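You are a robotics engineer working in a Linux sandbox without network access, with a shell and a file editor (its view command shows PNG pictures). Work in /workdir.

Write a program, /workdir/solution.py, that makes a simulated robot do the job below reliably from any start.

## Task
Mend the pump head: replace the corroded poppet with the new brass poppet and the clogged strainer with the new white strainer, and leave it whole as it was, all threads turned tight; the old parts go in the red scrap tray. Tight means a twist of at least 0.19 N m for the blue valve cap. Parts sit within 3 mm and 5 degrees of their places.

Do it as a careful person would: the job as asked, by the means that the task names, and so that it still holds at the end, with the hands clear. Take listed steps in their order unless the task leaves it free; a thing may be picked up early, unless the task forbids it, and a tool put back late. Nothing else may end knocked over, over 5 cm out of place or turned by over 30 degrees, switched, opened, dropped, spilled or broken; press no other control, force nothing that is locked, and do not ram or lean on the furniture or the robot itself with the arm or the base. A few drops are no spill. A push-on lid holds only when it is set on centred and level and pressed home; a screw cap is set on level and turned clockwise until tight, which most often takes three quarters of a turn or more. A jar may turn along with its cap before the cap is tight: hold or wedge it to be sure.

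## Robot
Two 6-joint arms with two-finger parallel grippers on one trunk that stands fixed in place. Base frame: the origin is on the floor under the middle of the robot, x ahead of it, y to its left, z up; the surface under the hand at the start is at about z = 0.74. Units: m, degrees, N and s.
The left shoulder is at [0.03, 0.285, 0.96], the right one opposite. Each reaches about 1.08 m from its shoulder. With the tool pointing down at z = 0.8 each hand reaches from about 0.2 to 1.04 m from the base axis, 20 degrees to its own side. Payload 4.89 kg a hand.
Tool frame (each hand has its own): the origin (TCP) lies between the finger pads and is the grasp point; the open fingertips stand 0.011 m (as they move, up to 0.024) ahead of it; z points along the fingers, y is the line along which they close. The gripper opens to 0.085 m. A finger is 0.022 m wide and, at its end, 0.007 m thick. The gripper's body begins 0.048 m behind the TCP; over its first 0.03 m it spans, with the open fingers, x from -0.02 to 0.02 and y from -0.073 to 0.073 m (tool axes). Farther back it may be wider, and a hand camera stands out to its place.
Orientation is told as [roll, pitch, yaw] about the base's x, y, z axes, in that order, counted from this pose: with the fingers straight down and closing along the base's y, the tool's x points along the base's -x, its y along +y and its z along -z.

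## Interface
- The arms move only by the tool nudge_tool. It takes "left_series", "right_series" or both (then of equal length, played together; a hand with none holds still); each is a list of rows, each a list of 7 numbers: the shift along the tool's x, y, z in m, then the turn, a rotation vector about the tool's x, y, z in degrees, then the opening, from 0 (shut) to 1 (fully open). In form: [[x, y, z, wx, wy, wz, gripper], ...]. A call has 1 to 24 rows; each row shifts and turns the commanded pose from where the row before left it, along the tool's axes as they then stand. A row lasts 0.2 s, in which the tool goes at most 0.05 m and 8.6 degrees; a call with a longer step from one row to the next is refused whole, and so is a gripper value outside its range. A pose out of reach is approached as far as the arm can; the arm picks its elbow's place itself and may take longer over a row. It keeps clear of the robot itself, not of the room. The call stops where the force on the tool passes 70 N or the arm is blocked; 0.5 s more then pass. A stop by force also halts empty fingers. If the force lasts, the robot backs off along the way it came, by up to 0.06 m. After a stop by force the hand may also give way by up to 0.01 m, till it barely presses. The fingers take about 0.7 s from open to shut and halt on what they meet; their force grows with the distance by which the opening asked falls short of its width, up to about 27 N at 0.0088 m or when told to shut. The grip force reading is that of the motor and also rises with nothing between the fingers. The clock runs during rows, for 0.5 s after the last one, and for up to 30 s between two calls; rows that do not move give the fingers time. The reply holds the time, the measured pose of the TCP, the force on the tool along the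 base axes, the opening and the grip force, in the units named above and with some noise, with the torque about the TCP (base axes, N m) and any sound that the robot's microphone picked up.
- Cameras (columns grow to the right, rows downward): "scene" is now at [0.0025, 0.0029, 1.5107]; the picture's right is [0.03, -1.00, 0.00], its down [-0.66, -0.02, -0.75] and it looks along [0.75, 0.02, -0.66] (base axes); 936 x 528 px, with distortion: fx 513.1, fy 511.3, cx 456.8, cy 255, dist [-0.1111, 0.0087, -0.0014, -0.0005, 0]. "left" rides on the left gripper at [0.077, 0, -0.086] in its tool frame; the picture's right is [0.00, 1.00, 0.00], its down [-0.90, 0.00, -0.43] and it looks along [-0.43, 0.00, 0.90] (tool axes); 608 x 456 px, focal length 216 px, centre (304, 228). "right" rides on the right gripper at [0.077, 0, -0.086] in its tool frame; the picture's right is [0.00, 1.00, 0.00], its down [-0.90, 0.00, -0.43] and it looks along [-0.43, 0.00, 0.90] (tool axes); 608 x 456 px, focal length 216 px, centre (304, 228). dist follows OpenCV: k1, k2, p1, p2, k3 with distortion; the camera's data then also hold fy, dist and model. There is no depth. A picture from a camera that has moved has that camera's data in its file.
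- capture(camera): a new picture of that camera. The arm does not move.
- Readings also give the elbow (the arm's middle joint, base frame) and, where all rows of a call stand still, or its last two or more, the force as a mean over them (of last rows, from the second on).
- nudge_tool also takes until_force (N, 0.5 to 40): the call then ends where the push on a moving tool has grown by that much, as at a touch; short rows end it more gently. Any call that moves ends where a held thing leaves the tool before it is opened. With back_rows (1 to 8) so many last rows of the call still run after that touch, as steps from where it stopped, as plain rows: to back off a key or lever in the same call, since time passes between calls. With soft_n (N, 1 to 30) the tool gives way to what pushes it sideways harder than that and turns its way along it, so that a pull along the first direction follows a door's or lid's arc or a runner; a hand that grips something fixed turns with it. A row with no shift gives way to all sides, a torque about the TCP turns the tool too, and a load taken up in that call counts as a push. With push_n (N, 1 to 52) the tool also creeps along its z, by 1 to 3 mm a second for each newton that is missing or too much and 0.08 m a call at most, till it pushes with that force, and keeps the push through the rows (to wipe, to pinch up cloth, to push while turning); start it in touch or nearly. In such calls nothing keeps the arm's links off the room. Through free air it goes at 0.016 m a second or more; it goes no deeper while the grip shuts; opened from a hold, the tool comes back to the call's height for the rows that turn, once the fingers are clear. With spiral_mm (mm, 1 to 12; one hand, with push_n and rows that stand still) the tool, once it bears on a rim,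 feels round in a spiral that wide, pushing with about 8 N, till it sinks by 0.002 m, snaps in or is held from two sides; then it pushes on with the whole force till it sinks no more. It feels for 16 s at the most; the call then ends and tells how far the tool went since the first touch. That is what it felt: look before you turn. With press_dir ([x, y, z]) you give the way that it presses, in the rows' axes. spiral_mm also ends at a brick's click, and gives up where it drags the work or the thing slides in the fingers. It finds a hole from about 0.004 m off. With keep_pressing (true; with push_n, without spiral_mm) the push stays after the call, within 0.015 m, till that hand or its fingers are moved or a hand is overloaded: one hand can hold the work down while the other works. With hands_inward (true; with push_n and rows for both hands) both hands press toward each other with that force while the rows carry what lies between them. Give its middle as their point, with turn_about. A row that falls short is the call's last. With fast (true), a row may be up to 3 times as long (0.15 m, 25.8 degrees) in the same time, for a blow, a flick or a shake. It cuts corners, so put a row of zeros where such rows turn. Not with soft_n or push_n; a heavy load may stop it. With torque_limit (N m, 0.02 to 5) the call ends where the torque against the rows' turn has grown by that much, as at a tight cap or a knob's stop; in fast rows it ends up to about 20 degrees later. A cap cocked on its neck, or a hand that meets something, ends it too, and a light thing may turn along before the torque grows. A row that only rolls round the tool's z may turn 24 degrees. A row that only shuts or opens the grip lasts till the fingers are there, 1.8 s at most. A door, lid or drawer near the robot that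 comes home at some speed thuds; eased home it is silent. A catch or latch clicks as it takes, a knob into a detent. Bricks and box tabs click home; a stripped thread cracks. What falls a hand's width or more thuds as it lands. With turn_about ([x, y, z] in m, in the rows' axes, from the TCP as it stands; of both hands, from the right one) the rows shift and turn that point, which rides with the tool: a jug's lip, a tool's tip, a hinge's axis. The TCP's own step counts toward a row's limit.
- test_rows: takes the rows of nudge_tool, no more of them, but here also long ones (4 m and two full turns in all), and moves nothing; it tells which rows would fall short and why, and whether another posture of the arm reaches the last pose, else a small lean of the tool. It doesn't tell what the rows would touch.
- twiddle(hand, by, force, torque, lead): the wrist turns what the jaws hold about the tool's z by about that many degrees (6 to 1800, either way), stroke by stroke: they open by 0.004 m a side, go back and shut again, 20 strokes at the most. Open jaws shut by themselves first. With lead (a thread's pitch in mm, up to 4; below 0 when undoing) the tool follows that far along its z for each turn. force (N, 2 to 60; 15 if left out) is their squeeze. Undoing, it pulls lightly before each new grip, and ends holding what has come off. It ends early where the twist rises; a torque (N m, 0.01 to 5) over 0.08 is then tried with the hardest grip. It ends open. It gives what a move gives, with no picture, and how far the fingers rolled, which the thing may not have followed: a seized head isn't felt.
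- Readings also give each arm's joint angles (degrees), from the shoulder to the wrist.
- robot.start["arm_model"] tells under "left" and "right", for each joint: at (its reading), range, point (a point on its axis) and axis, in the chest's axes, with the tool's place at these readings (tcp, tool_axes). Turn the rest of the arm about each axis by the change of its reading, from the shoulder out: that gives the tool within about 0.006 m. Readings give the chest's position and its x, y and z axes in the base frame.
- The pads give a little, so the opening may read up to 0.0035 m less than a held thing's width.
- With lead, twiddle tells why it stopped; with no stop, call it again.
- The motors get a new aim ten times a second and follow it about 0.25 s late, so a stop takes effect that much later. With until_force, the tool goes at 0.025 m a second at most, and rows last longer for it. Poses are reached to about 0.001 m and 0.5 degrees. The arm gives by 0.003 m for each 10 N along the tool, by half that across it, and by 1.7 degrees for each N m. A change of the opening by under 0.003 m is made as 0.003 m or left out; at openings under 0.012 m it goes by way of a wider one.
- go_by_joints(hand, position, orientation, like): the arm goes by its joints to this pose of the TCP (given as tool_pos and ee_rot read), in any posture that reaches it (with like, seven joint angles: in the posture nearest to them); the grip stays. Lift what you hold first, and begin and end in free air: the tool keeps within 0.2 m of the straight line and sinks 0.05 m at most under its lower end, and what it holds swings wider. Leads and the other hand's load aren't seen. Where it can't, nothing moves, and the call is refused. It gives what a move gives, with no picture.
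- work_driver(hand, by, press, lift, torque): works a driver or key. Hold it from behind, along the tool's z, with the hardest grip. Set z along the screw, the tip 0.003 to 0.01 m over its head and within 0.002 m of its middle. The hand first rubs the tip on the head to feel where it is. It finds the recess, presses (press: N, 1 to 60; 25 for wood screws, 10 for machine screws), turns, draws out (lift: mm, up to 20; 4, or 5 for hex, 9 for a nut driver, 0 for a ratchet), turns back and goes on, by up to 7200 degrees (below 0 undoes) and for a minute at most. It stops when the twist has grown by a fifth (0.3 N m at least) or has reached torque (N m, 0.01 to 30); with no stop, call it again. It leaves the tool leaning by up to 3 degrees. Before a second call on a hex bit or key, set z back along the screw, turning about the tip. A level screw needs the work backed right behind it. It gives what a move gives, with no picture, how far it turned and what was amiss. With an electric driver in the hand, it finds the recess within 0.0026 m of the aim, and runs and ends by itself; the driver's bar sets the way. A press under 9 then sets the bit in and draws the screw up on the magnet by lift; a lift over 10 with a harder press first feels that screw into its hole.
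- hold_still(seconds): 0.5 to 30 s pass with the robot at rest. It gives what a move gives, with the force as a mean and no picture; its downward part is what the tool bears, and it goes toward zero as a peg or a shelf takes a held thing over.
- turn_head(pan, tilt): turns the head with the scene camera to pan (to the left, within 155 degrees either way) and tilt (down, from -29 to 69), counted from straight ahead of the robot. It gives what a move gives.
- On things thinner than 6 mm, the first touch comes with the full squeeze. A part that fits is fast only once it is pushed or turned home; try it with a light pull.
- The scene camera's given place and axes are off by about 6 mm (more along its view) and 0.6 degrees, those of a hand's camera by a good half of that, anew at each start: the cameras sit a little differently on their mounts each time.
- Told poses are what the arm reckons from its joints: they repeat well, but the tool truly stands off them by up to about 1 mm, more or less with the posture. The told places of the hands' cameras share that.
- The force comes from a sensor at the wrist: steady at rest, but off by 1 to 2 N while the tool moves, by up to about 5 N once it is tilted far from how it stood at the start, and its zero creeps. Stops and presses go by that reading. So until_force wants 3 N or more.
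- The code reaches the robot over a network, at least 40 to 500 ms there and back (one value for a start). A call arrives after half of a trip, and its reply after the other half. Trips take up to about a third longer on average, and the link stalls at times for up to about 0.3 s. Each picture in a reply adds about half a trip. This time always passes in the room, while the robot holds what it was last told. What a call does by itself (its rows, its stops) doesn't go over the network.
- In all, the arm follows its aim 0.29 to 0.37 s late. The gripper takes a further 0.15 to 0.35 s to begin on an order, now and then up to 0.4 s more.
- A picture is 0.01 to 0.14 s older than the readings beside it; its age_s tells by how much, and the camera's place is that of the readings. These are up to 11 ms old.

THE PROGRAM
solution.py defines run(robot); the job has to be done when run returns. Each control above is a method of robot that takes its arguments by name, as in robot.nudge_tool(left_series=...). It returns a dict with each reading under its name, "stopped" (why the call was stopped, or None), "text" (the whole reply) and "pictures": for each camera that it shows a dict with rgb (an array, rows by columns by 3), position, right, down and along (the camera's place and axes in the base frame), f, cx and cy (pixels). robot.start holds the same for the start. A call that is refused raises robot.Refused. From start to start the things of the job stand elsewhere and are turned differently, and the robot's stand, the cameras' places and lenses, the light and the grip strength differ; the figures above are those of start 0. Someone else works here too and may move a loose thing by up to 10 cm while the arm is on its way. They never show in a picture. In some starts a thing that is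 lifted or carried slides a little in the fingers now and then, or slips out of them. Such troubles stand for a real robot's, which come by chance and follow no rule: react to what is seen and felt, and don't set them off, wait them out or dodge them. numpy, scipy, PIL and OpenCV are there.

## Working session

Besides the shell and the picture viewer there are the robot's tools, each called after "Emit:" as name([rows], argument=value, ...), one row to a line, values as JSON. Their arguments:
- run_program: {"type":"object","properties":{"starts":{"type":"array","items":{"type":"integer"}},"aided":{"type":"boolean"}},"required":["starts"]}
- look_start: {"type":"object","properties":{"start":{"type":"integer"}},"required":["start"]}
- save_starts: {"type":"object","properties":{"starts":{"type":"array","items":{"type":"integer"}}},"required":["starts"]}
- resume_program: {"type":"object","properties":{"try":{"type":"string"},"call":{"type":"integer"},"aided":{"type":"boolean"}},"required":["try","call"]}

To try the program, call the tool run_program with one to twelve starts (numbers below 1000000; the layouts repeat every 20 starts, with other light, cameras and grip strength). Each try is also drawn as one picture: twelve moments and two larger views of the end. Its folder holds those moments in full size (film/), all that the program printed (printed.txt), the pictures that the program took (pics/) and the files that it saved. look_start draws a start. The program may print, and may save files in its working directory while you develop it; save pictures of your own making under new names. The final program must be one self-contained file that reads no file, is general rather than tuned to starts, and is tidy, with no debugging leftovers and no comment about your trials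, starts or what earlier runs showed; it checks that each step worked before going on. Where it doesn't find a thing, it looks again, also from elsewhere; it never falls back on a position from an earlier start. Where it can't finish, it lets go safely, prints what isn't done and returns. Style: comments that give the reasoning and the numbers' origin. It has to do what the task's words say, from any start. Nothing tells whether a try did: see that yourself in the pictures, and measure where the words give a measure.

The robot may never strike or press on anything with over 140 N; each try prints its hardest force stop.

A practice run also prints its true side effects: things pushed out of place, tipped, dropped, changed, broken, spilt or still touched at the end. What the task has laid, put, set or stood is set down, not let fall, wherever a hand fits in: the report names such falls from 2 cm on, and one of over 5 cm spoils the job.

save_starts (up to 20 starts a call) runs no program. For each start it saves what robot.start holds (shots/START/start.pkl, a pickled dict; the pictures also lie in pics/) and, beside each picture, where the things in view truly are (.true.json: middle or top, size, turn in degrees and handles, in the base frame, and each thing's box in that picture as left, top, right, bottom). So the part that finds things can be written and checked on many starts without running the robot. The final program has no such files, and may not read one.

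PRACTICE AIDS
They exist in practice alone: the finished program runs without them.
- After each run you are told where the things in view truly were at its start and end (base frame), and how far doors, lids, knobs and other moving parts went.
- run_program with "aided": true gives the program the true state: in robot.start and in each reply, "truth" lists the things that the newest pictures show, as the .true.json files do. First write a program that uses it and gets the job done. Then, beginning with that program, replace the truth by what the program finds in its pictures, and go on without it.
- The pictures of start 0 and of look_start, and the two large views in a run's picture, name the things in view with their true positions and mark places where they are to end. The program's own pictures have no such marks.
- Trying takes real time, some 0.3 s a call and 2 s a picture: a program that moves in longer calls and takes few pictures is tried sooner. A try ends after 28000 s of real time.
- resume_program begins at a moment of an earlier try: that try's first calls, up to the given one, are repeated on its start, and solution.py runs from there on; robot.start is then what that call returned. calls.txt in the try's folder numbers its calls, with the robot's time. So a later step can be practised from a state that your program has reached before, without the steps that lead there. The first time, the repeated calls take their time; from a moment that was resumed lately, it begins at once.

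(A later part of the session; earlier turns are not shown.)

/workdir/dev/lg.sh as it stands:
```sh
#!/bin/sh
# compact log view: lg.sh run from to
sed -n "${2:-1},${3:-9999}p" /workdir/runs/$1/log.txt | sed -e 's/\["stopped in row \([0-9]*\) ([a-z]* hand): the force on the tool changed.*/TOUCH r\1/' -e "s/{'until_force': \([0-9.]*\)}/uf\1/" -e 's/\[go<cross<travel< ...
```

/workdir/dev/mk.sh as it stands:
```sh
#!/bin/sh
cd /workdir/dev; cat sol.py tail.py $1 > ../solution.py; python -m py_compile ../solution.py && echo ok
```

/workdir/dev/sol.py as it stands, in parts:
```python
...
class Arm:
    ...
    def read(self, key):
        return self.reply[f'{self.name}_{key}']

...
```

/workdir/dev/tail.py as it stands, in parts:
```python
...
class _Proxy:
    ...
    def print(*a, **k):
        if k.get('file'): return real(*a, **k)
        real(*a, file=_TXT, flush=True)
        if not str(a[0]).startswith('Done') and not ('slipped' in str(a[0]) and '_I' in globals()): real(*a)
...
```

```bash
cd /workdir/dev; W=190 ./lg.sh 035_start22 80 216 | cut -c1-190
```

```text
67 396.7 l x5 [0.9025, 0.3296, 0.8218] [0.3, 0.0, -0.2] F[-0.1, 0.7, -0.2] Tz -0.01 op 0.0428  [go<release<set_down<carry] 
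68 0.0 SHOT#14 left [set_down<carry]
     find spring 0.83 [0.9016 0.33   0.74   0.     0.    ] err [-0.4  0. ] tilt 0 cpu 0.3
Done take out the spring
69 400.9 l x11 [0.89, 0.1497, 0.9303] [-0.2, 0.0, -0.2] F[-0.4, 0.6, 0.9] Tz -0.02 op 0.036  [T<over_pump<take_from_pump] 
70 403.6 l x6 [0.8897, 0.1499, 0.8919] [-0.2, 0.0, -0.2] F[-1.0, 0.1, 0.8] Tz -0.01 op 0.0357 uf6 [go<rise<over_pump<take_from_pump<carry] 
71 405.4 l x1 [0.8897, 0.1499, 0.892] [-0.2, 0.0, -0.2] F[-1.0, -0.2, 1.1] Tz -0.01 op 0.0119  [grip<close_on<take_from_pump<carry] 
72 408.0 l x9 [0.89, 0.1497, 0.9302] [-0.2, -0.1, -0.2] F[0.1, 0.2, -0.2] Tz -0.02 op 0.0 uf8.0 [go<rise<lift_out<take_from_pump<carry] ['stopped in row 9 (left hand): the held thing left th
Looking again, as the corroded poppet slipped out of the fingers.
73 411.8 hold_still x0 [0.4996, -0.4183, 1.0016] [-0.3, 0.1, -0.1] F[0.0, 0.7, -0.7] Tz 0.01 op 0.0639 {'seconds': 3} [note_slip<carry] 
74 413.7 l x4 [0.8899, 0.1497, 0.9597] [-0.2, 0.0, -0.2] F[0.1, 0.2, 0.2] Tz -0.03 op 0.0  [go<rise<note_slip<carry] 
75 418.8 l x20 [0.8899, 0.1495, 0.9398] [-0.1, -0.1, -120.1] F[0.5, 0.3, 0.3] Tz 0.01 op 0.0853  [T<view_over<sight_on_pump] 
76 0.0 SHOT#15 left [view_over<sight_on_pump<search]
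77 425.8 l x24 [0.8896, 0.15, 0.9405] [0.0, -0.2, 44.6] F[-0.5, 0.0, 0.3] Tz 0.01 op 0.0853  [T<view_over<sight_on_pump] 
78 429.4 l x13 [0.8896, 0.1499, 0.9404] [0.0, -0.2, 120.1] F[0.5, 0.1, 0.3] Tz 0.0 op 0.0853  [T<view_over<sight_on_pump] 
79 0.0 SHOT#16 left [view_over<sight_on_pump<search]
80 435.5 l x20 [0.8895, 0.1496, 0.9404] [-0.1, -0.2, 0.1] F[-0.8, 0.1, 0.6] Tz -0.01 op 0.0853  [T<view_over<sight_on_pump] 
81 0.0 SHOT#17 left [view_over<sight_on_pump<search]
82 438.8 l x7 [0.8894, 0.1505, 0.9404] [-0.1, -0.2, -29.8] F[-0.6, -0.2, -0.2] Tz -0.02 op 0.0853  [T<view_over<search_bench] 
83 0.0 SHOT#18 left [view_over<search_bench<search]
     find corroded poppet 0.10 [0.7917 0.1872 0.74   0.     0.    ] err [-111.3   26.2] tilt 77 cpu 0.2
     find corroded poppet 0.29 [  0.968    0.1737   0.74   111.08   100.    ] err [65.  12.7] tilt 77 cpu 1.3
84 445.4 l x17 [0.8893, 0.1503, 0.9407] [-0.1, -0.2, 70.0] F[0.4, -0.2, 1.2] Tz -0.02 op 0.0853  [T<view_over<views] 
85 0.0 SHOT#19 left [view_over<views<search_bench]
     find corroded poppet 0.08 [1.1143 0.0808 0.74   0.     0.    ] err [211.3 -80.2] tilt 77 cpu 0.3
     find corroded poppet 0.14 [  0.9618   0.1625   0.74   333.4074 100.    ] err [58.8  1.5] tilt 77 cpu 2.7
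86 454.9 l x23 [0.8894, 0.1499, 0.9398] [0.0, 0.0, -70.1] F[0.3, 0.5, 0.1] Tz 0.01 op 0.0853  [T<view_over<views] 
87 0.0 SHOT#20 left [view_over<views<search_bench]
     find corroded poppet 0.16 [0.953  0.1248 0.74   0.     0.    ] err [ 50.  -36.2] tilt 77 cpu 0.3
     find corroded poppet 0.25 [  0.9528   0.1276   0.74   222.769  100.    ] err [ 49.8 -33.4] tilt 77 cpu 2.5
88 461.7 l x12 [0.8894, 0.1497, 0.9401] [0.1, 0.0, -0.2] F[0.0, 0.7, 0.2] Tz -0.02 op 0.0853  [T<view_over<views] 
89 0.0 SHOT#21 left [view_over<views<search_bench]
     find corroded poppet 0.10 [ 0.8349 -0.0657  0.74    0.      0.    ] err [ -68.1 -226.7] tilt 77 cpu 0.5
     find corroded poppet 0.18 [  1.1337  -0.2335   0.74   215.36   100.    ] err [ 230.7 -394.5] tilt 77 cpu 2.6
90 471.1 l x22 [0.5002, 0.4199, 1.0011] [0.1, 0.0, -0.3] F[0.3, 0.3, 0.2] Tz -0.01 op 0.0853  [go<cross<park<head_view<views] 
91 0.0 SHOT#22 scene [head_view<views<search_bench<search<carry]
     find corroded poppet 0.18 [1.0661 0.1983 0.74   0.     0.    ] err [163.1  37.3] tilt 77 cpu 1.0
     find corroded poppet 0.32 [  1.0595   0.1957   0.74   208.6912 100.    ] err [156.5  34.7] tilt 77 cpu 3.1
92 481.5 l x21 [0.9221, 0.227, 0.9393] [0.1, 0.1, 44.8] F[-0.8, 0.4, 0.3] Tz 0.01 op 0.0853  [T<view_over<search_bench] 
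93 0.0 SHOT#23 left [view_over<search_bench<search]
     find corroded poppet 0.06 [1.0309 0.2122 0.74   0.     0.    ] err [127.9  51.2] tilt 77 cpu 0.2
     find corroded poppet 0.07 [  1.0504   0.1942   0.74   134.9021 100.    ] err [147.4  33.2] tilt 77 cpu 0.6
94 486.9 l x15 [0.922, 0.2269, 0.9397] [0.1, 0.1, -44.9] F[-0.2, 0.0, 0.4] Tz 0.0 op 0.0853  [T<view_over<search_bench] 
95 0.0 SHOT#24 left [view_over<search_bench<search]
     find corroded poppet 0.05 [1.0198 0.1889 0.74   0.     0.    ] err [116.8  27.9] tilt 77 cpu 0.2
     find corroded poppet 0.06 [  1.0366   0.201    0.74   305.4666 100.    ] err [133.6  40. ] tilt 77 cpu 0.3
96 492.5 l x17 [0.9098, 0.5999, 0.9395] [-0.1, 0.1, 0.0] F[0.4, -1.0, 0.3] Tz -0.01 op 0.0853  [T<view_over<views] 
97 0.0 SHOT#25 left [view_over<views<search_bench]
     find corroded poppet 0.11 [0.9025 0.3434 0.74   0.     0.    ] err [ -0.5 182.4] tilt 77 cpu 0.4
     find corroded poppet 0.18 [  1.1022   0.2189   0.74   210.504  100.    ] err [199.2  57.9] tilt 77 cpu 2.8
98 499.3 l x9 [0.7492, 0.5997, 0.9398] [0.0, 0.1, 0.0] F[0.1, 0.3, 1.2] Tz 0.01 op 0.0853  [T<view_over<views] 
99 0.0 SHOT#26 left [view_over<views<search_bench]
     find corroded poppet 0.11 [0.8857 0.3427 0.74   0.     0.    ] err [-17.3 181.7] tilt 77 cpu 0.4
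     find corroded poppet 0.19 [  1.005    0.2029   0.74   215.648  100.    ] err [102.   41.9] tilt 77 cpu 2.7
100 506.9 l x14 [0.9092, 0.3501, 0.9395] [0.0, 0.1, 0.0] F[-0.3, -0.3, 1.1] Tz -0.02 op 0.0853  [T<view_over<views] 
101 0.0 SHOT#27 left [view_over<views<search_bench]
     find corroded poppet 0.20 [0.9755 0.009  0.74   0.     0.    ] err [  72.5 -152. ] tilt 77 cpu 0.6
     find corroded poppet 0.35 [  0.9764   0.0361   0.74   198.1555 100.    ] err [  73.4 -124.9] tilt 77 cpu 3.1
102 515.1 l x13 [0.8734, 0.0793, 0.9398] [0.1, -0.1, 44.7] F[-0.2, 0.3, 0.2] Tz -0.02 op 0.0853  [T<view_over<search_bench] 
103 0.0 SHOT#28 left [view_over<search_bench<search]
     find corroded poppet 0.07 [0.9654 0.068  0.74   0.     0.    ] err [ 62.4 -93. ] tilt 77 cpu 0.2
     find corroded poppet 0.09 [  1.0018   0.0157   0.74   328.8912 100.    ] err [  98.8 -145.3] tilt 77 cpu 0.5
104 520.4 l x15 [0.8737, 0.0795, 0.9398] [0.0, -0.2, -44.9] F[0.0, -0.1, 0.6] Tz -0.02 op 0.0853  [T<view_over<search_bench] 
105 0.0 SHOT#29 left [view_over<search_bench<search]
     find corroded poppet 0.05 [0.9693 0.031  0.74   0.     0.    ] err [  66.3 -130. ] tilt 77 cpu 0.2
     find corroded poppet 0.11 [  0.9665   0.0241   0.74    59.1792 100.    ] err [  63.5 -136.9] tilt 77 cpu 0.4
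106 525.4 l x14 [0.7492, 0.3498, 0.9398] [0.0, -0.2, -0.2] F[-0.3, -0.2, 0.0] Tz -0.02 op 0.0853  [T<view_over<views] 
107 0.0 SHOT#30 left [view_over<views<search_bench]
     find corroded poppet 0.11 [ 0.9966 -0.0343  0.74    0.      0.    ] err [  93.6 -195.3] tilt 77 cpu 0.5
     find corroded poppet 0.19 [  1.0208   0.7347   0.74   141.7667 100.    ] err [117.8 573.7] tilt 77 cpu 3.0
108 533.3 l x13 [0.4981, 0.4199, 1.0003] [0.0, -0.2, -0.2] F[0.1, -0.1, 0.5] Tz -0.01 op 0.0853  [go<cross<park<travel<view_over] 
109 539.0 r x23 [0.8662, -0.0708, 0.9389] [-0.3, 0.0, -0.1] F[-0.3, 0.5, -0.7] Tz -0.01 op 0.0847  [T<view_over<views] 
110 0.0 SHOT#31 right [view_over<views<search_bench]
     find corroded poppet 0.22 [0.9894 0.3202 0.74   0.     0.    ] err [ 86.4 159.2] tilt 77 cpu 0.5
     find corroded poppet 0.37 [  0.9966   0.3239   0.74    91.1942 100.    ] err [ 93.6 162.9] tilt 77 cpu 3.4
111 549.2 r x23 [0.5, -0.4184, 1.0018] [-0.3, 0.0, -0.1] F[0.0, 0.8, -1.0] Tz 0.01 op 0.0847  [go<cross<park<travel<view_over] 
112 554.5 l x21 [0.9354, 0.3302, 0.9388] [0.3, 0.1, 44.8] F[0.0, -0.2, 0.8] Tz 0.0 op 0.0853  [T<view_over<search_bench] 
113 0.0 SHOT#32 left [view_over<search_bench<search]
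     find corroded poppet 0.07 [0.9633 0.3066 0.74   0.     0.    ] err [ 60.3 145.6] tilt 77 cpu 0.2
     find corroded poppet 0.10 [  1.012    0.2914   0.74    88.5888 100.    ] err [109.  130.4] tilt 77 cpu 0.6
114 559.9 l x15 [0.9353, 0.3303, 0.9394] [0.2, 0.1, -44.8] F[0.3, -0.2, 0.2] Tz 0.0 op 0.0853  [T<view_over<search_bench] 
115 0.0 SHOT#33 left [view_over<search_bench<search]
     find corroded poppet 0.07 [1.0215 0.35   0.74   0.     0.    ] err [118.5 189. ] tilt 77 cpu 0.2
     find corroded poppet 0.10 [  0.9786   0.3128   0.74    71.8755 100.    ] err [ 75.6 151.8] tilt 77 cpu 0.5
116 566.5 l x21 [0.4978, 0.4194, 1.0004] [0.0, 0.1, -0.1] F[0.2, -0.2, 0.6] Tz -0.01 op 0.0853  [go<cross<park<travel<view_over] 
117 571.7 r x21 [0.7509, -0.0503, 0.9392] [-0.3, 0.0, -0.1] F[-0.3, -0.1, -1.0] Tz 0.01 op 0.0847  [T<view_over<views] 
118 0.0 SHOT#34 right [view_over<views<search_bench]
     find corroded poppet 0.11 [0.8951 0.313  0.74   0.     0.    ] err [ -7.9 152. ] tilt 77 cpu 0.6
     find corroded poppet 0.19 [  0.9926  -0.3622   0.74   220.     100.    ] err [  89.6 -523.2] tilt 77 cpu 3.6
119 580.6 r x14 [0.9099, -0.3009, 0.9396] [-0.3, 0.1, -0.1] F[-0.5, 0.8, -0.5] Tz 0.02 op 0.0847  [T<view_over<views] 
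120 0.0 SHOT#35 right [view_over<views<search_bench]
     find corroded poppet 0.11 [ 0.788  -0.2771  0.74    0.      0.    ] err [-115.  -438.1] tilt 77 cpu 0.5
     find corroded poppet 0.13 [  0.9547   0.0889   0.74    95.216  100.    ] err [ 51.7 -72.1] tilt 77 cpu 3.7
121 588.3 r x9 [0.7499, -0.3004, 0.9402] [-0.3, 0.0, -0.1] F[0.1, 0.4, -0.7] Tz 0.02 op 0.0847  [T<view_over<views] 
122 0.0 SHOT#36 right [view_over<views<search_bench]
     find corroded poppet 0.12 [ 0.7538 -0.3522  0.74    0.      0.    ] err [-149.2 -513.2] tilt 77 cpu 0.5
     find corroded poppet 0.17 [  0.9754   0.1847   0.74   340.72   100.    ] err [72.4 23.7] tilt 77 cpu 3.6
123 597.1 r x14 [0.4994, -0.4186, 1.0006] [-0.3, 0.0, -0.1] F[-0.1, 0.7, -0.9] Tz 0.02 op 0.0847  [go<cross<park<travel<over_pump] 
124 602.6 l x22 [0.9108, 0.1692, 0.9403] [-0.3, 0.1, -137.8] F[-0.1, -0.5, 0.9] Tz -0.02 op 0.036  [T<over_pump<take_from_pump] 
125 604.0 l x2 [0.9114, 0.1693, 0.9399] [-0.3, 0.0, -137.7] F[-0.2, 0.3, 0.9] Tz 0.01 op 0.036  [go<settle<over_pump<take_from_pump<carry] 
126 605.5 l x2 [0.9118, 0.1682, 0.9399] [-0.3, 0.1, -137.7] F[-0.2, 0.0, 0.7] Tz -0.01 op 0.036  [go<settle<over_pump<take_from_pump<carry] 
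127 608.8 l x8 [0.9114, 0.1683, 0.8874] [-0.3, 0.1, -137.7] F[0.3, -0.1, 1.5] Tz 0.01 op 0.036 uf6 [go<rise<over_pump<take_from_pump<carry] 
128 610.6 l x1 [0.9115, 0.1683, 0.8887] [-0.2, 0.1, -137.7] F[0.2, -1.5, 3.4] Tz 0.02 op 0.0116  [grip<close_on<take_from_pump<carry] 
129 613.1 l x7 [0.9115, 0.1684, 0.9153] [-0.3, 0.1, -137.7] F[0.4, 0.0, -0.3] Tz -0.01 op 0.0116 uf8.0 [go<rise<lift_out<take_from_pump<carry] 
130 619.5 l x23 [0.7669, -0.1312, 0.8307] [0.1, -12.2, 0.0] F[-0.1, -0.2, 0.2] Tz 0.0 op 0.0116  [T<set_down<carry] 
131 0.0 SHOT#37 left [anything_moved<set_down<carry]
132 622.6 l x5 [0.7669, -0.1311, 0.7985] [0.1, -12.2, 0.0] F[-0.1, -0.1, 0.8] Tz -0.01 op 0.0116 uf4.0 [go<set_down<carry] 
133 626.0 l x20 [0.7671, -0.1313, 0.7698] [0.1, -12.2, 0.0] F[0.1, -0.3, 2.4] Tz -0.01 op 0.0116 uf4.0 [go<rise<feel_down<set_down<carry] TOUCH r12
134 627.7 l x1 [0.7671, -0.1313, 0.7697] [0.1, -12.2, 0.0] F[-0.1, 0.1, 1.4] Tz 0.0 op 0.0367  [grip<release<set_down<carry] 
135 629.7 l x5 [0.7674, -0.1313, 0.8198] [-0.1, -11.9, 0.0] F[-0.2, 0.1, 0.3] Tz -0.03 op 0.0367  [go<release<set_down<carry] 
136 0.0 SHOT#38 left [set_down<carry]
     find corroded poppet 0.29 [ 0.766  -0.1282  0.74    0.      0.    ] err [-14.    2.8] tilt 101 cpu 0.3
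     find corroded poppet 0.86 [  0.7813  -0.1314   0.74   180.2333 100.    ] err [ 1.3 -0.4] tilt 101 cpu 2.3
137 639.5 l x24 [0.5204, 0.3773, 0.9864] [-0.1, -1.0, 0.0] F[0.0, -0.4, 0.9] Tz -0.01 op 0.0367  [go<cross<park<travel<take_from_bench] 
138 641.3 l x4 [0.4997, 0.4194, 0.9998] [-0.2, 0.4, 0.0] F[-0.1, -0.4, 0.1] Tz -0.01 op 0.0367  [go<cross<park<travel<take_from_bench] 
139 646.4 r x20 [0.7653, -0.1313, 0.8259] [-0.2, -25.7, 0.0] F[0.7, 0.2, -0.8] Tz 0.0 op 0.0364  [T<take_from_bench<carry] 
140 0.0 SHOT#39 right [take_from_bench<carry]
     find corroded poppet 0.27 [ 0.7588 -0.1317  0.74    0.      0.    ] err [-21.2  -0.7] tilt 101 cpu 0.3
     find corroded poppet 0.90 [  0.7808  -0.1317   0.74   179.5075 100.    ] err [ 0.8 -0.7] tilt 101 cpu 2.3
141 651.0 r x2 [0.7653, -0.1316, 0.8115] [-0.2, -25.7, 0.0] F[0.7, 0.1, -0.8] Tz 0.03 op 0.0364  [go<take_from_bench<carry] 
142 652.4 r x2 [0.7653, -0.1316, 0.8116] [-0.2, -25.7, 0.0] F[0.9, 0.1, -0.5] Tz 0.04 op 0.0364  [go<settle<take_from_bench<carry] 
143 653.8 r x2 [0.7653, -0.1317, 0.8125] [-0.2, -25.7, 0.0] F[0.2, 0.7, -0.8] Tz 0.0 op 0.0364  [go<settle<take_from_bench<carry] 
144 656.8 r x7 [0.7653, -0.1319, 0.7682] [-0.2, -25.7, 0.0] F[1.1, 0.7, -0.7] Tz -0.01 op 0.0364 uf6 [go<take_from_bench<carry] 
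145 658.4 r x1 [0.7653, -0.1319, 0.7681] [-0.2, -25.7, 0.0] F[0.8, 0.3, -0.5] Tz 0.01 op 0.0116  [grip<close_on<take_from_bench<carry] 
146 660.6 r x6 [0.7651, -0.132, 0.828] [-0.2, -25.7, 0.0] F[1.0, 0.4, -2.3] Tz 0.0 op 0.0116  [go<rise<take_from_bench<carry] 
147 663.3 r x8 [0.9043, -0.0919, 0.8329] [-0.3, -25.8, 0.0] F[0.6, 0.3, -1.4] Tz 0.01 op 0.0116  [T<set_down<carry] 
148 0.0 SHOT#40 right [anything_moved<set_down<carry]
     find scrap tray 0.68 [ 0.919  -0.1201  0.74   -0.432   0.    ]  cpu 0.6
149 667.0 r x5 [0.9044, -0.0919, 0.8013] [-0.3, -25.8, 0.0] F[0.8, 0.2, -1.2] Tz 0.02 op 0.0116 uf4.0 [go<set_down<carry] 
150 670.5 r x20 [0.9045, -0.0925, 0.7719] [-0.3, -25.9, 0.0] F[1.2, 0.6, 0.0] Tz -0.01 op 0.0116 uf4.0 [go<rise<feel_down<set_down<carry] TOUCH r13
151 672.3 r x1 [0.9044, -0.0925, 0.7719] [-0.3, -25.9, 0.0] F[0.8, 0.5, -0.7] Tz 0.01 op 0.0357  [grip<release<set_down<carry] 
152 674.3 r x5 [0.9049, -0.0924, 0.8216] [-0.3, -25.9, 0.0] F[0.8, 0.3, -1.5] Tz -0.01 op 0.0357  [go<release<set_down<carry] 
153 0.0 SHOT#41 right [set_down<carry]
     find corroded poppet 0.23 [ 0.8988 -0.0924  0.744   0.      0.    ] err [-21.2  -0.4] tilt 101 cpu 0.3
     find corroded poppet 0.86 [  0.9203  -0.0926   0.744  180.3888 100.    ] err [ 0.3 -0.6] tilt 101 cpu 2.2
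Done scrap the corroded poppet
154 685.3 r x24 [0.4989, -0.4188, 1.0007] [0.1, 0.1, -0.4] F[0.3, 0.9, -0.5] Tz 0.02 op 0.0357  [go<cross<park<travel<take_from_bench] 
```

```bash
cd /workdir/dev; ./mk.sh r1.py
```

```text
ok
```

Emit:
resume_program(try="032_start18", call=99, aided=true)

```text
start 18: the program ran to its end; ended at 280 s after 22 calls; force stops 0; side effects: none; picture: runs/036_start18/film.png
truly, at the start (base frame, m): brass poppet middle [0.839, 0.178, 0.76], turned 96.0 degrees; white strainer middle [0.917, 0.095, 0.763], turned 146.0 degrees; blue valve cap middle [0.84, -0.05, 0.881], turned -90.0 degrees; red scrap tray top [0.87, -0.32, 0.744], turned -90.0 degrees
truly, at the end (base frame, m): brass poppet middle [0.839, 0.178, 0.76], turned 96.0 degrees; valve spring middle [0.84, -0.051, 0.878], turned -91.0 degrees; white strainer middle [0.917, 0.095, 0.763], turned 146.0 degrees; blue valve cap middle [0.691, -0.051, 0.764], turned -10.0 degrees; corroded poppet middle [0.84, -0.05, 0.872], turned -90.0 degrees; clogged strainer middle [0.875, -0.335, 0.764], turned -90.0 degrees; red scrap tray top [0.87, -0.32, 0.744], turned -90.0 degrees
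ALL DONE
calls 22 cpu 5
```

```bash
cd /workdir/dev; awk 'length>110{print FILENAME": "FNR": "length}' sol.py; python -m pyflakes sol.py 2>&1 | head; ./mk.sh
```

```text
sol.py: 829: 113
python3.13: No module named pyflakes
ok
```

Emit:
run_program(starts=[92,93,94,95,96,97,98,99,100,101,102,103])

```text
start 92: the program ran to its end; ended at 606 s after 267 calls; force stops 0; side effects: none; picture: runs/037_start92/film.png
truly, at the start (base frame, m): brass poppet middle [0.686, 0.04, 0.76], turned 128.0 degrees; white strainer middle [0.952, 0.145, 0.763], turned 143.0 degrees; blue valve cap middle [0.84, -0.1, 0.881], turned -90.0 degrees; red scrap tray top [0.87, -0.37, 0.744], turned -90.0 degrees
truly, at the end (base frame, m): white strainer middle [0.84, -0.101, 0.875], turned 144.0 degrees; blue valve cap middle [0.84, -0.1, 0.881], turned -5.0 degrees; corroded poppet middle [0.871, -0.4, 0.764], turned -179.0 degrees; clogged strainer middle [0.874, -0.339, 0.767], turned -90.0 degrees; red scrap tray top [0.87, -0.37, 0.744], turned -90.0 degrees
calls 267 cpu 38

start 93: the program ran to its end; ended at 608 s after 259 calls; force stops 0; side effects: none; picture: runs/037_start93/film.png
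truly, at the start (base frame, m): brass poppet middle [0.671, 0.031, 0.76], turned 11.0 degrees; white strainer middle [0.748, 0.218, 0.763], turned -143.0 degrees; blue valve cap middle [0.84, -0.05, 0.881], turned -90.0 degrees; red scrap tray top [0.87, -0.32, 0.744], turned -90.0 degrees; red scrap tray middle [0.87, -0.32, 0.757], turned -90.0 degrees
truly, at the end (base frame, m): white strainer middle [0.841, -0.05, 0.875], turned -145.0 degrees; blue valve cap middle [0.84, -0.05, 0.881], turned -8.0 degrees; corroded poppet middle [0.869, -0.291, 0.764], turned -180.0 degrees; clogged strainer middle [0.868, -0.35, 0.767], turned -96.0 degrees; red scrap tray top [0.87, -0.32, 0.744], turned -90.0 degrees
calls 259 cpu 38

start 94: the program ran to its end; ended at 585 s after 271 calls; force stops 0; side effects: none; picture: runs/037_start94/film.png
truly, at the start (base frame, m): brass poppet middle [0.747, -0.032, 0.76], turned -51.0 degrees; white strainer middle [0.923, 0.131, 0.763], turned 147.0 degrees; blue valve cap middle [0.84, 0.0, 0.881], turned -90.0 degrees; red scrap tray top [0.87, -0.27, 0.744], turned -90.0 degrees
truly, at the end (base frame, m): white strainer middle [0.84, 0.0, 0.875], turned 147.0 degrees; blue valve cap middle [0.84, 0.0, 0.881], turned -5.0 degrees; corroded poppet middle [0.87, -0.242, 0.764], turned -1.0 degrees; clogged strainer middle [0.869, -0.302, 0.767], turned -90.0 degrees; red scrap tray top [0.87, -0.27, 0.744], turned -90.0 degrees
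calls 271 cpu 38

start 95: the program ran to its end; ended at 559 s after 260 calls; force stops 0; side effects: none; picture: runs/037_start95/film.png
truly, at the start (base frame, m): brass poppet middle [0.827, 0.28, 0.76], turned -13.0 degrees; white strainer middle [0.693, 0.208, 0.763], turned -100.0 degrees; blue valve cap middle [0.84, 0.0, 0.881], turned -90.0 degrees; red scrap tray top [0.87, -0.27, 0.744], turned -90.0 degrees
truly, at the end (base frame, m): brass poppet middle [0.84, 0.0, 0.872], turned -14.0 degrees; valve spring middle [0.84, 0.0, 0.878], turned -90.0 degrees; white strainer middle [0.84, 0.0, 0.875], turned -101.0 degrees; blue valve cap middle [0.84, 0.0, 0.881], turned -7.0 degrees; corroded poppet middle [0.869, -0.3, 0.764], turned -180.0 degrees; clogged strainer middle [0.87, -0.24, 0.767], turned -89.0 degrees; red scrap tray top [0.87, -0.27, 0.744], turned -90.0 degrees
calls 260 cpu 37

start 96: the program ran to its end; ended at 647 s after 279 calls; force stops 0; side effects: none; picture: runs/037_start96/film.png
truly, at the start (base frame, m): brass poppet middle [0.827, 0.272, 0.76], turned 169.0 degrees; white strainer middle [0.81, 0.177, 0.763], turned 96.0 degrees; blue valve cap middle [0.84, 0.0, 0.881], turned -90.0 degrees; red scrap tray top [0.87, -0.27, 0.744], turned -90.0 degrees; red scrap tray middle [0.87, -0.27, 0.757], turned -90.0 degrees
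truly, at the end (base frame, m): white strainer middle [0.841, 0.0, 0.875], turned 99.0 degrees; blue valve cap middle [0.84, 0.0, 0.881], turned -11.0 degrees; corroded poppet middle [0.871, -0.241, 0.764], turned 0.0 degrees; clogged strainer middle [0.869, -0.299, 0.767], turned -96.0 degrees; red scrap tray top [0.87, -0.27, 0.744], turned -90.0 degrees
calls 279 cpu 43

start 97: the program ran to its end; ended at 606 s after 275 calls; force stops 0; side effects: none; picture: runs/037_start97/film.png
truly, at the start (base frame, m): brass poppet middle [0.735, 0.02, 0.76], turned 34.0 degrees; white strainer middle [0.79, 0.172, 0.763], turned -16.0 degrees; blue valve cap middle [0.84, 0.0, 0.881], turned -90.0 degrees; red scrap tray top [0.87, -0.27, 0.744], turned -90.0 degrees
truly, at the end (base frame, m): white strainer middle [0.839, -0.001, 0.875], turned -15.0 degrees; blue valve cap middle [0.84, 0.0, 0.881], turned -5.0 degrees; corroded poppet middle [0.87, -0.301, 0.764], turned -10.0 degrees; clogged strainer middle [0.869, -0.254, 0.767], turned 149.0 degrees; red scrap tray top [0.87, -0.27, 0.744], turned -90.0 degrees
Looking again, as the clogged strainer slipped out of the fingers.
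calls 275 cpu 44

start 98: the program ran to its end; ended at 625 s after 280 calls; force stops 0; side effects: none; picture: runs/037_start98/film.png
truly, at the start (base frame, m): brass poppet middle [0.839, 0.178, 0.76], turned 96.0 degrees; white strainer middle [0.917, 0.095, 0.763], turned 146.0 degrees; blue valve cap middle [0.84, -0.05, 0.881], turned -90.0 degrees; red scrap tray top [0.87, -0.32, 0.744], turned -90.0 degrees; red scrap tray middle [0.87, -0.32, 0.757], turned -90.0 degrees
truly, at the end (base frame, m): brass poppet middle [0.84, -0.051, 0.872], turned 116.0 degrees; valve spring middle [0.84, -0.051, 0.878], turned -90.0 degrees; white strainer middle [0.84, -0.051, 0.875], turned 130.0 degrees; blue valve cap middle [0.84, -0.05, 0.881], turned -6.0 degrees; corroded poppet middle [0.869, -0.35, 0.764], turned -179.0 degrees; clogged strainer middle [0.868, -0.29, 0.767], turned -90.0 degrees; red scrap tray top [0.87, -0.32, 0.744], turned -90.0 degrees
calls 280 cpu 48

start 99: the program ran to its end; ended at 591 s after 263 calls; force stops 0; side effects: none; picture: runs/037_start99/film.png
truly, at the start (base frame, m): brass poppet middle [0.718, 0.03, 0.76], turned 124.0 degrees; white strainer middle [0.81, 0.12, 0.763], turned 101.0 degrees; blue valve cap middle [0.84, -0.05, 0.881], turned -90.0 degrees; red scrap tray top [0.87, -0.32, 0.744], turned -90.0 degrees
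truly, at the end (base frame, m): white strainer middle [0.84, -0.05, 0.875], turned 101.0 degrees; blue valve cap middle [0.84, -0.05, 0.881], turned -5.0 degrees; corroded poppet middle [0.87, -0.35, 0.764], turned 0.0 degrees; clogged strainer middle [0.87, -0.29, 0.767], turned -90.0 degrees; red scrap tray top [0.87, -0.32, 0.744], turned -90.0 degrees
calls 263 cpu 35

start 100: the program ran to its end; ended at 624 s after 256 calls; force stops 0; side effects: none; picture: runs/037_start100/film.png
truly, at the start (base frame, m): brass poppet middle [0.742, 0.006, 0.76], turned -29.0 degrees; white strainer middle [0.864, 0.215, 0.763], turned -144.0 degrees; blue valve cap middle [0.84, 0.0, 0.881], turned -90.0 degrees; red scrap tray top [0.87, -0.27, 0.744], turned -90.0 degrees
truly, at the end (base frame, m): white strainer middle [0.839, 0.001, 0.875], turned -144.0 degrees; blue valve cap middle [0.84, 0.0, 0.881], turned -4.0 degrees; corroded poppet middle [0.871, -0.301, 0.764], turned -179.0 degrees; clogged strainer middle [0.87, -0.24, 0.767], turned -90.0 degrees; red scrap tray top [0.87, -0.27, 0.744], turned -90.0 degrees
calls 256 cpu 38

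start 101: the program ran to its end; ended at 740 s after 327 calls; force stops 0; side effects: none; picture: runs/037_start101/film.png
truly, at the start (base frame, m): brass poppet middle [0.873, 0.258, 0.76], turned 50.0 degrees; white strainer middle [0.766, 0.254, 0.763], turned -147.0 degrees; blue valve cap middle [0.84, 0.1, 0.881], turned -90.0 degrees; red scrap tray top [0.87, -0.17, 0.744], turned -90.0 degrees
truly, at the end (base frame, m): blue valve cap middle [0.84, 0.1, 0.881], turned -119.0 degrees; corroded poppet middle [0.87, -0.198, 0.764], turned -180.0 degrees; clogged strainer middle [0.869, -0.14, 0.767], turned -84.0 degrees; red scrap tray top [0.87, -0.17, 0.744], turned -90.0 degrees
Looking again, as the valve cap slipped out of the fingers.
calls 327 cpu 61

start 102: the program ran to its end; ended at 651 s after 274 calls; force stops 0; side effects: none; picture: runs/037_start102/film.png
truly, at the start (base frame, m): brass poppet middle [0.732, 0.16, 0.76], turned 56.0 degrees; white strainer middle [0.781, 0.103, 0.763], turned 72.0 degrees; blue valve cap middle [0.89, 0.15, 0.881], turned -90.0 degrees; red scrap tray top [0.92, -0.12, 0.744], turned -90.0 degrees
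truly, at the end (base frame, m): blue valve cap middle [0.89, 0.15, 0.881], turned -7.0 degrees; corroded poppet middle [0.902, -0.09, 0.764], turned -90.0 degrees; clogged strainer middle [0.919, -0.15, 0.767], turned -90.0 degrees; red scrap tray top [0.92, -0.12, 0.744], turned -90.0 degrees
calls 274 cpu 38

start 103: the program ran to its end; ended at 655 s after 292 calls; force stops 0; side effects: none; picture: runs/037_start103/film.png
truly, at the start (base frame, m): brass poppet middle [0.733, 0.068, 0.76], turned -102.0 degrees; white strainer middle [0.799, 0.37, 0.763], turned 96.0 degrees; blue valve cap middle [0.84, 0.05, 0.881], turned -90.0 degrees; red scrap tray top [0.87, -0.22, 0.744], turned -90.0 degrees
truly, at the end (base frame, m): blue valve cap middle [0.84, 0.05, 0.881], turned -5.0 degrees; corroded poppet middle [0.87, -0.191, 0.764], turned -8.0 degrees; clogged strainer middle [0.87, -0.235, 0.767], turned -60.0 degrees; red scrap tray top [0.87, -0.22, 0.744], turned -90.0 degrees
calls 292 cpu 40
```

```bash
cd /workdir/dev; cat > chk.py <<'EOF'
import sys,glob,pickle,re,numpy as np
for d in sorted(glob.glob(f'/workdir/runs/{sys.argv[1]}_start*'),key=lambda s:int(s.split('start')[1])):
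    txt=open(d+'/log.txt').read()
    done=len(re.findall(r'^Done',txt,re.M))
    tz=[float(m) for m in re.findall(r'Tz (\S+) op \S+  \[roll_to<screw',txt)]
    felt=[float(m) for m in re.findall(r'\[\S+ \S+ (\S+)\] \[.*feel_down<feel_top<feel_pump',txt)]
    ins=[float(m) for m in re.findall(r'\[\S+ \S+ (\S+)\] \[.*feel_down<insert',txt)]
    print(d.split('/')[-1],'done',done,'Tz',tz[-2:],'felt',np.round(np.array(felt)-felt[0],4).tolist(),'spiral',txt.count('spiral_mm'),'thud',txt.count('thud'),'slips',txt.count('slipped'),'Stopped' if 'Stopped:' in txt else '')
EOF
python chk.py 037; grep -n "slipped" ../runs/037_start101/log.txt
```

```text
037_start92 done 10 Tz [0.33, 0.35] felt [0.0, 0.0063, -0.013, -0.011, -0.0059, 0.0061, 0.0002] spiral 1 thud 0 slips 0 
037_start93 done 10 Tz [0.3, 0.33] felt [0.0, 0.0061, -0.0132, -0.0112, -0.0062, 0.0059, 0.0] spiral 0 thud 0 slips 0 
037_start94 done 10 Tz [0.33, 0.37] felt [0.0, 0.006, -0.0134, -0.011, -0.0062, 0.006, 0.0] spiral 0 thud 0 slips 0 
037_start95 done 10 Tz [0.33, 0.36] felt [0.0, 0.0062, -0.0129, -0.011, -0.006, 0.0063, 0.0004] spiral 1 thud 0 slips 0 
037_start96 done 10 Tz [0.32, 0.33] felt [0.0, 0.0062, -0.0131, -0.011, -0.0061, 0.0061, 0.0] spiral 2 thud 0 slips 0 
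037_start97 done 10 Tz [0.33, 0.36] felt [0.0, 0.006, -0.013, -0.011, -0.0061, 0.006, 0.0] spiral 1 thud 1 slips 1 
037_start98 done 10 Tz [0.3, 0.35] felt [0.0, 0.0061, -0.0131, -0.0113, -0.0061, 0.006, 0.0001] spiral 1 thud 0 slips 0 
037_start99 done 10 Tz [0.33, 0.35] felt [0.0, 0.0057, -0.0135, -0.0114, -0.0065, 0.0056, -0.0004] spiral 1 thud 0 slips 0 
037_start100 done 10 Tz [0.29, 0.32] felt [0.0, 0.006, -0.0134, -0.0112, -0.0061, 0.006, 0.0] spiral 2 thud 0 slips 0 
037_start101 done 10 Tz [0.3, 0.33] felt [0.0, 0.006, -0.0133, -0.0113, -0.0062, 0.0057, 0.0001] spiral 1 thud 0 slips 1 
037_start102 done 10 Tz [0.34, 0.35] felt [0.0, 0.006, -0.0132, -0.0111, -0.0061, 0.006, -0.0001] spiral 1 thud 0 slips 0 
037_start103 done 10 Tz [0.3, 0.34] felt [0.0, 0.0062, -0.0129, -0.0112, -0.006, 0.0063, 0.0002] spiral 1 thud 0 slips 0 
247:Looking again, as the valve cap slipped out of the fingers.
```

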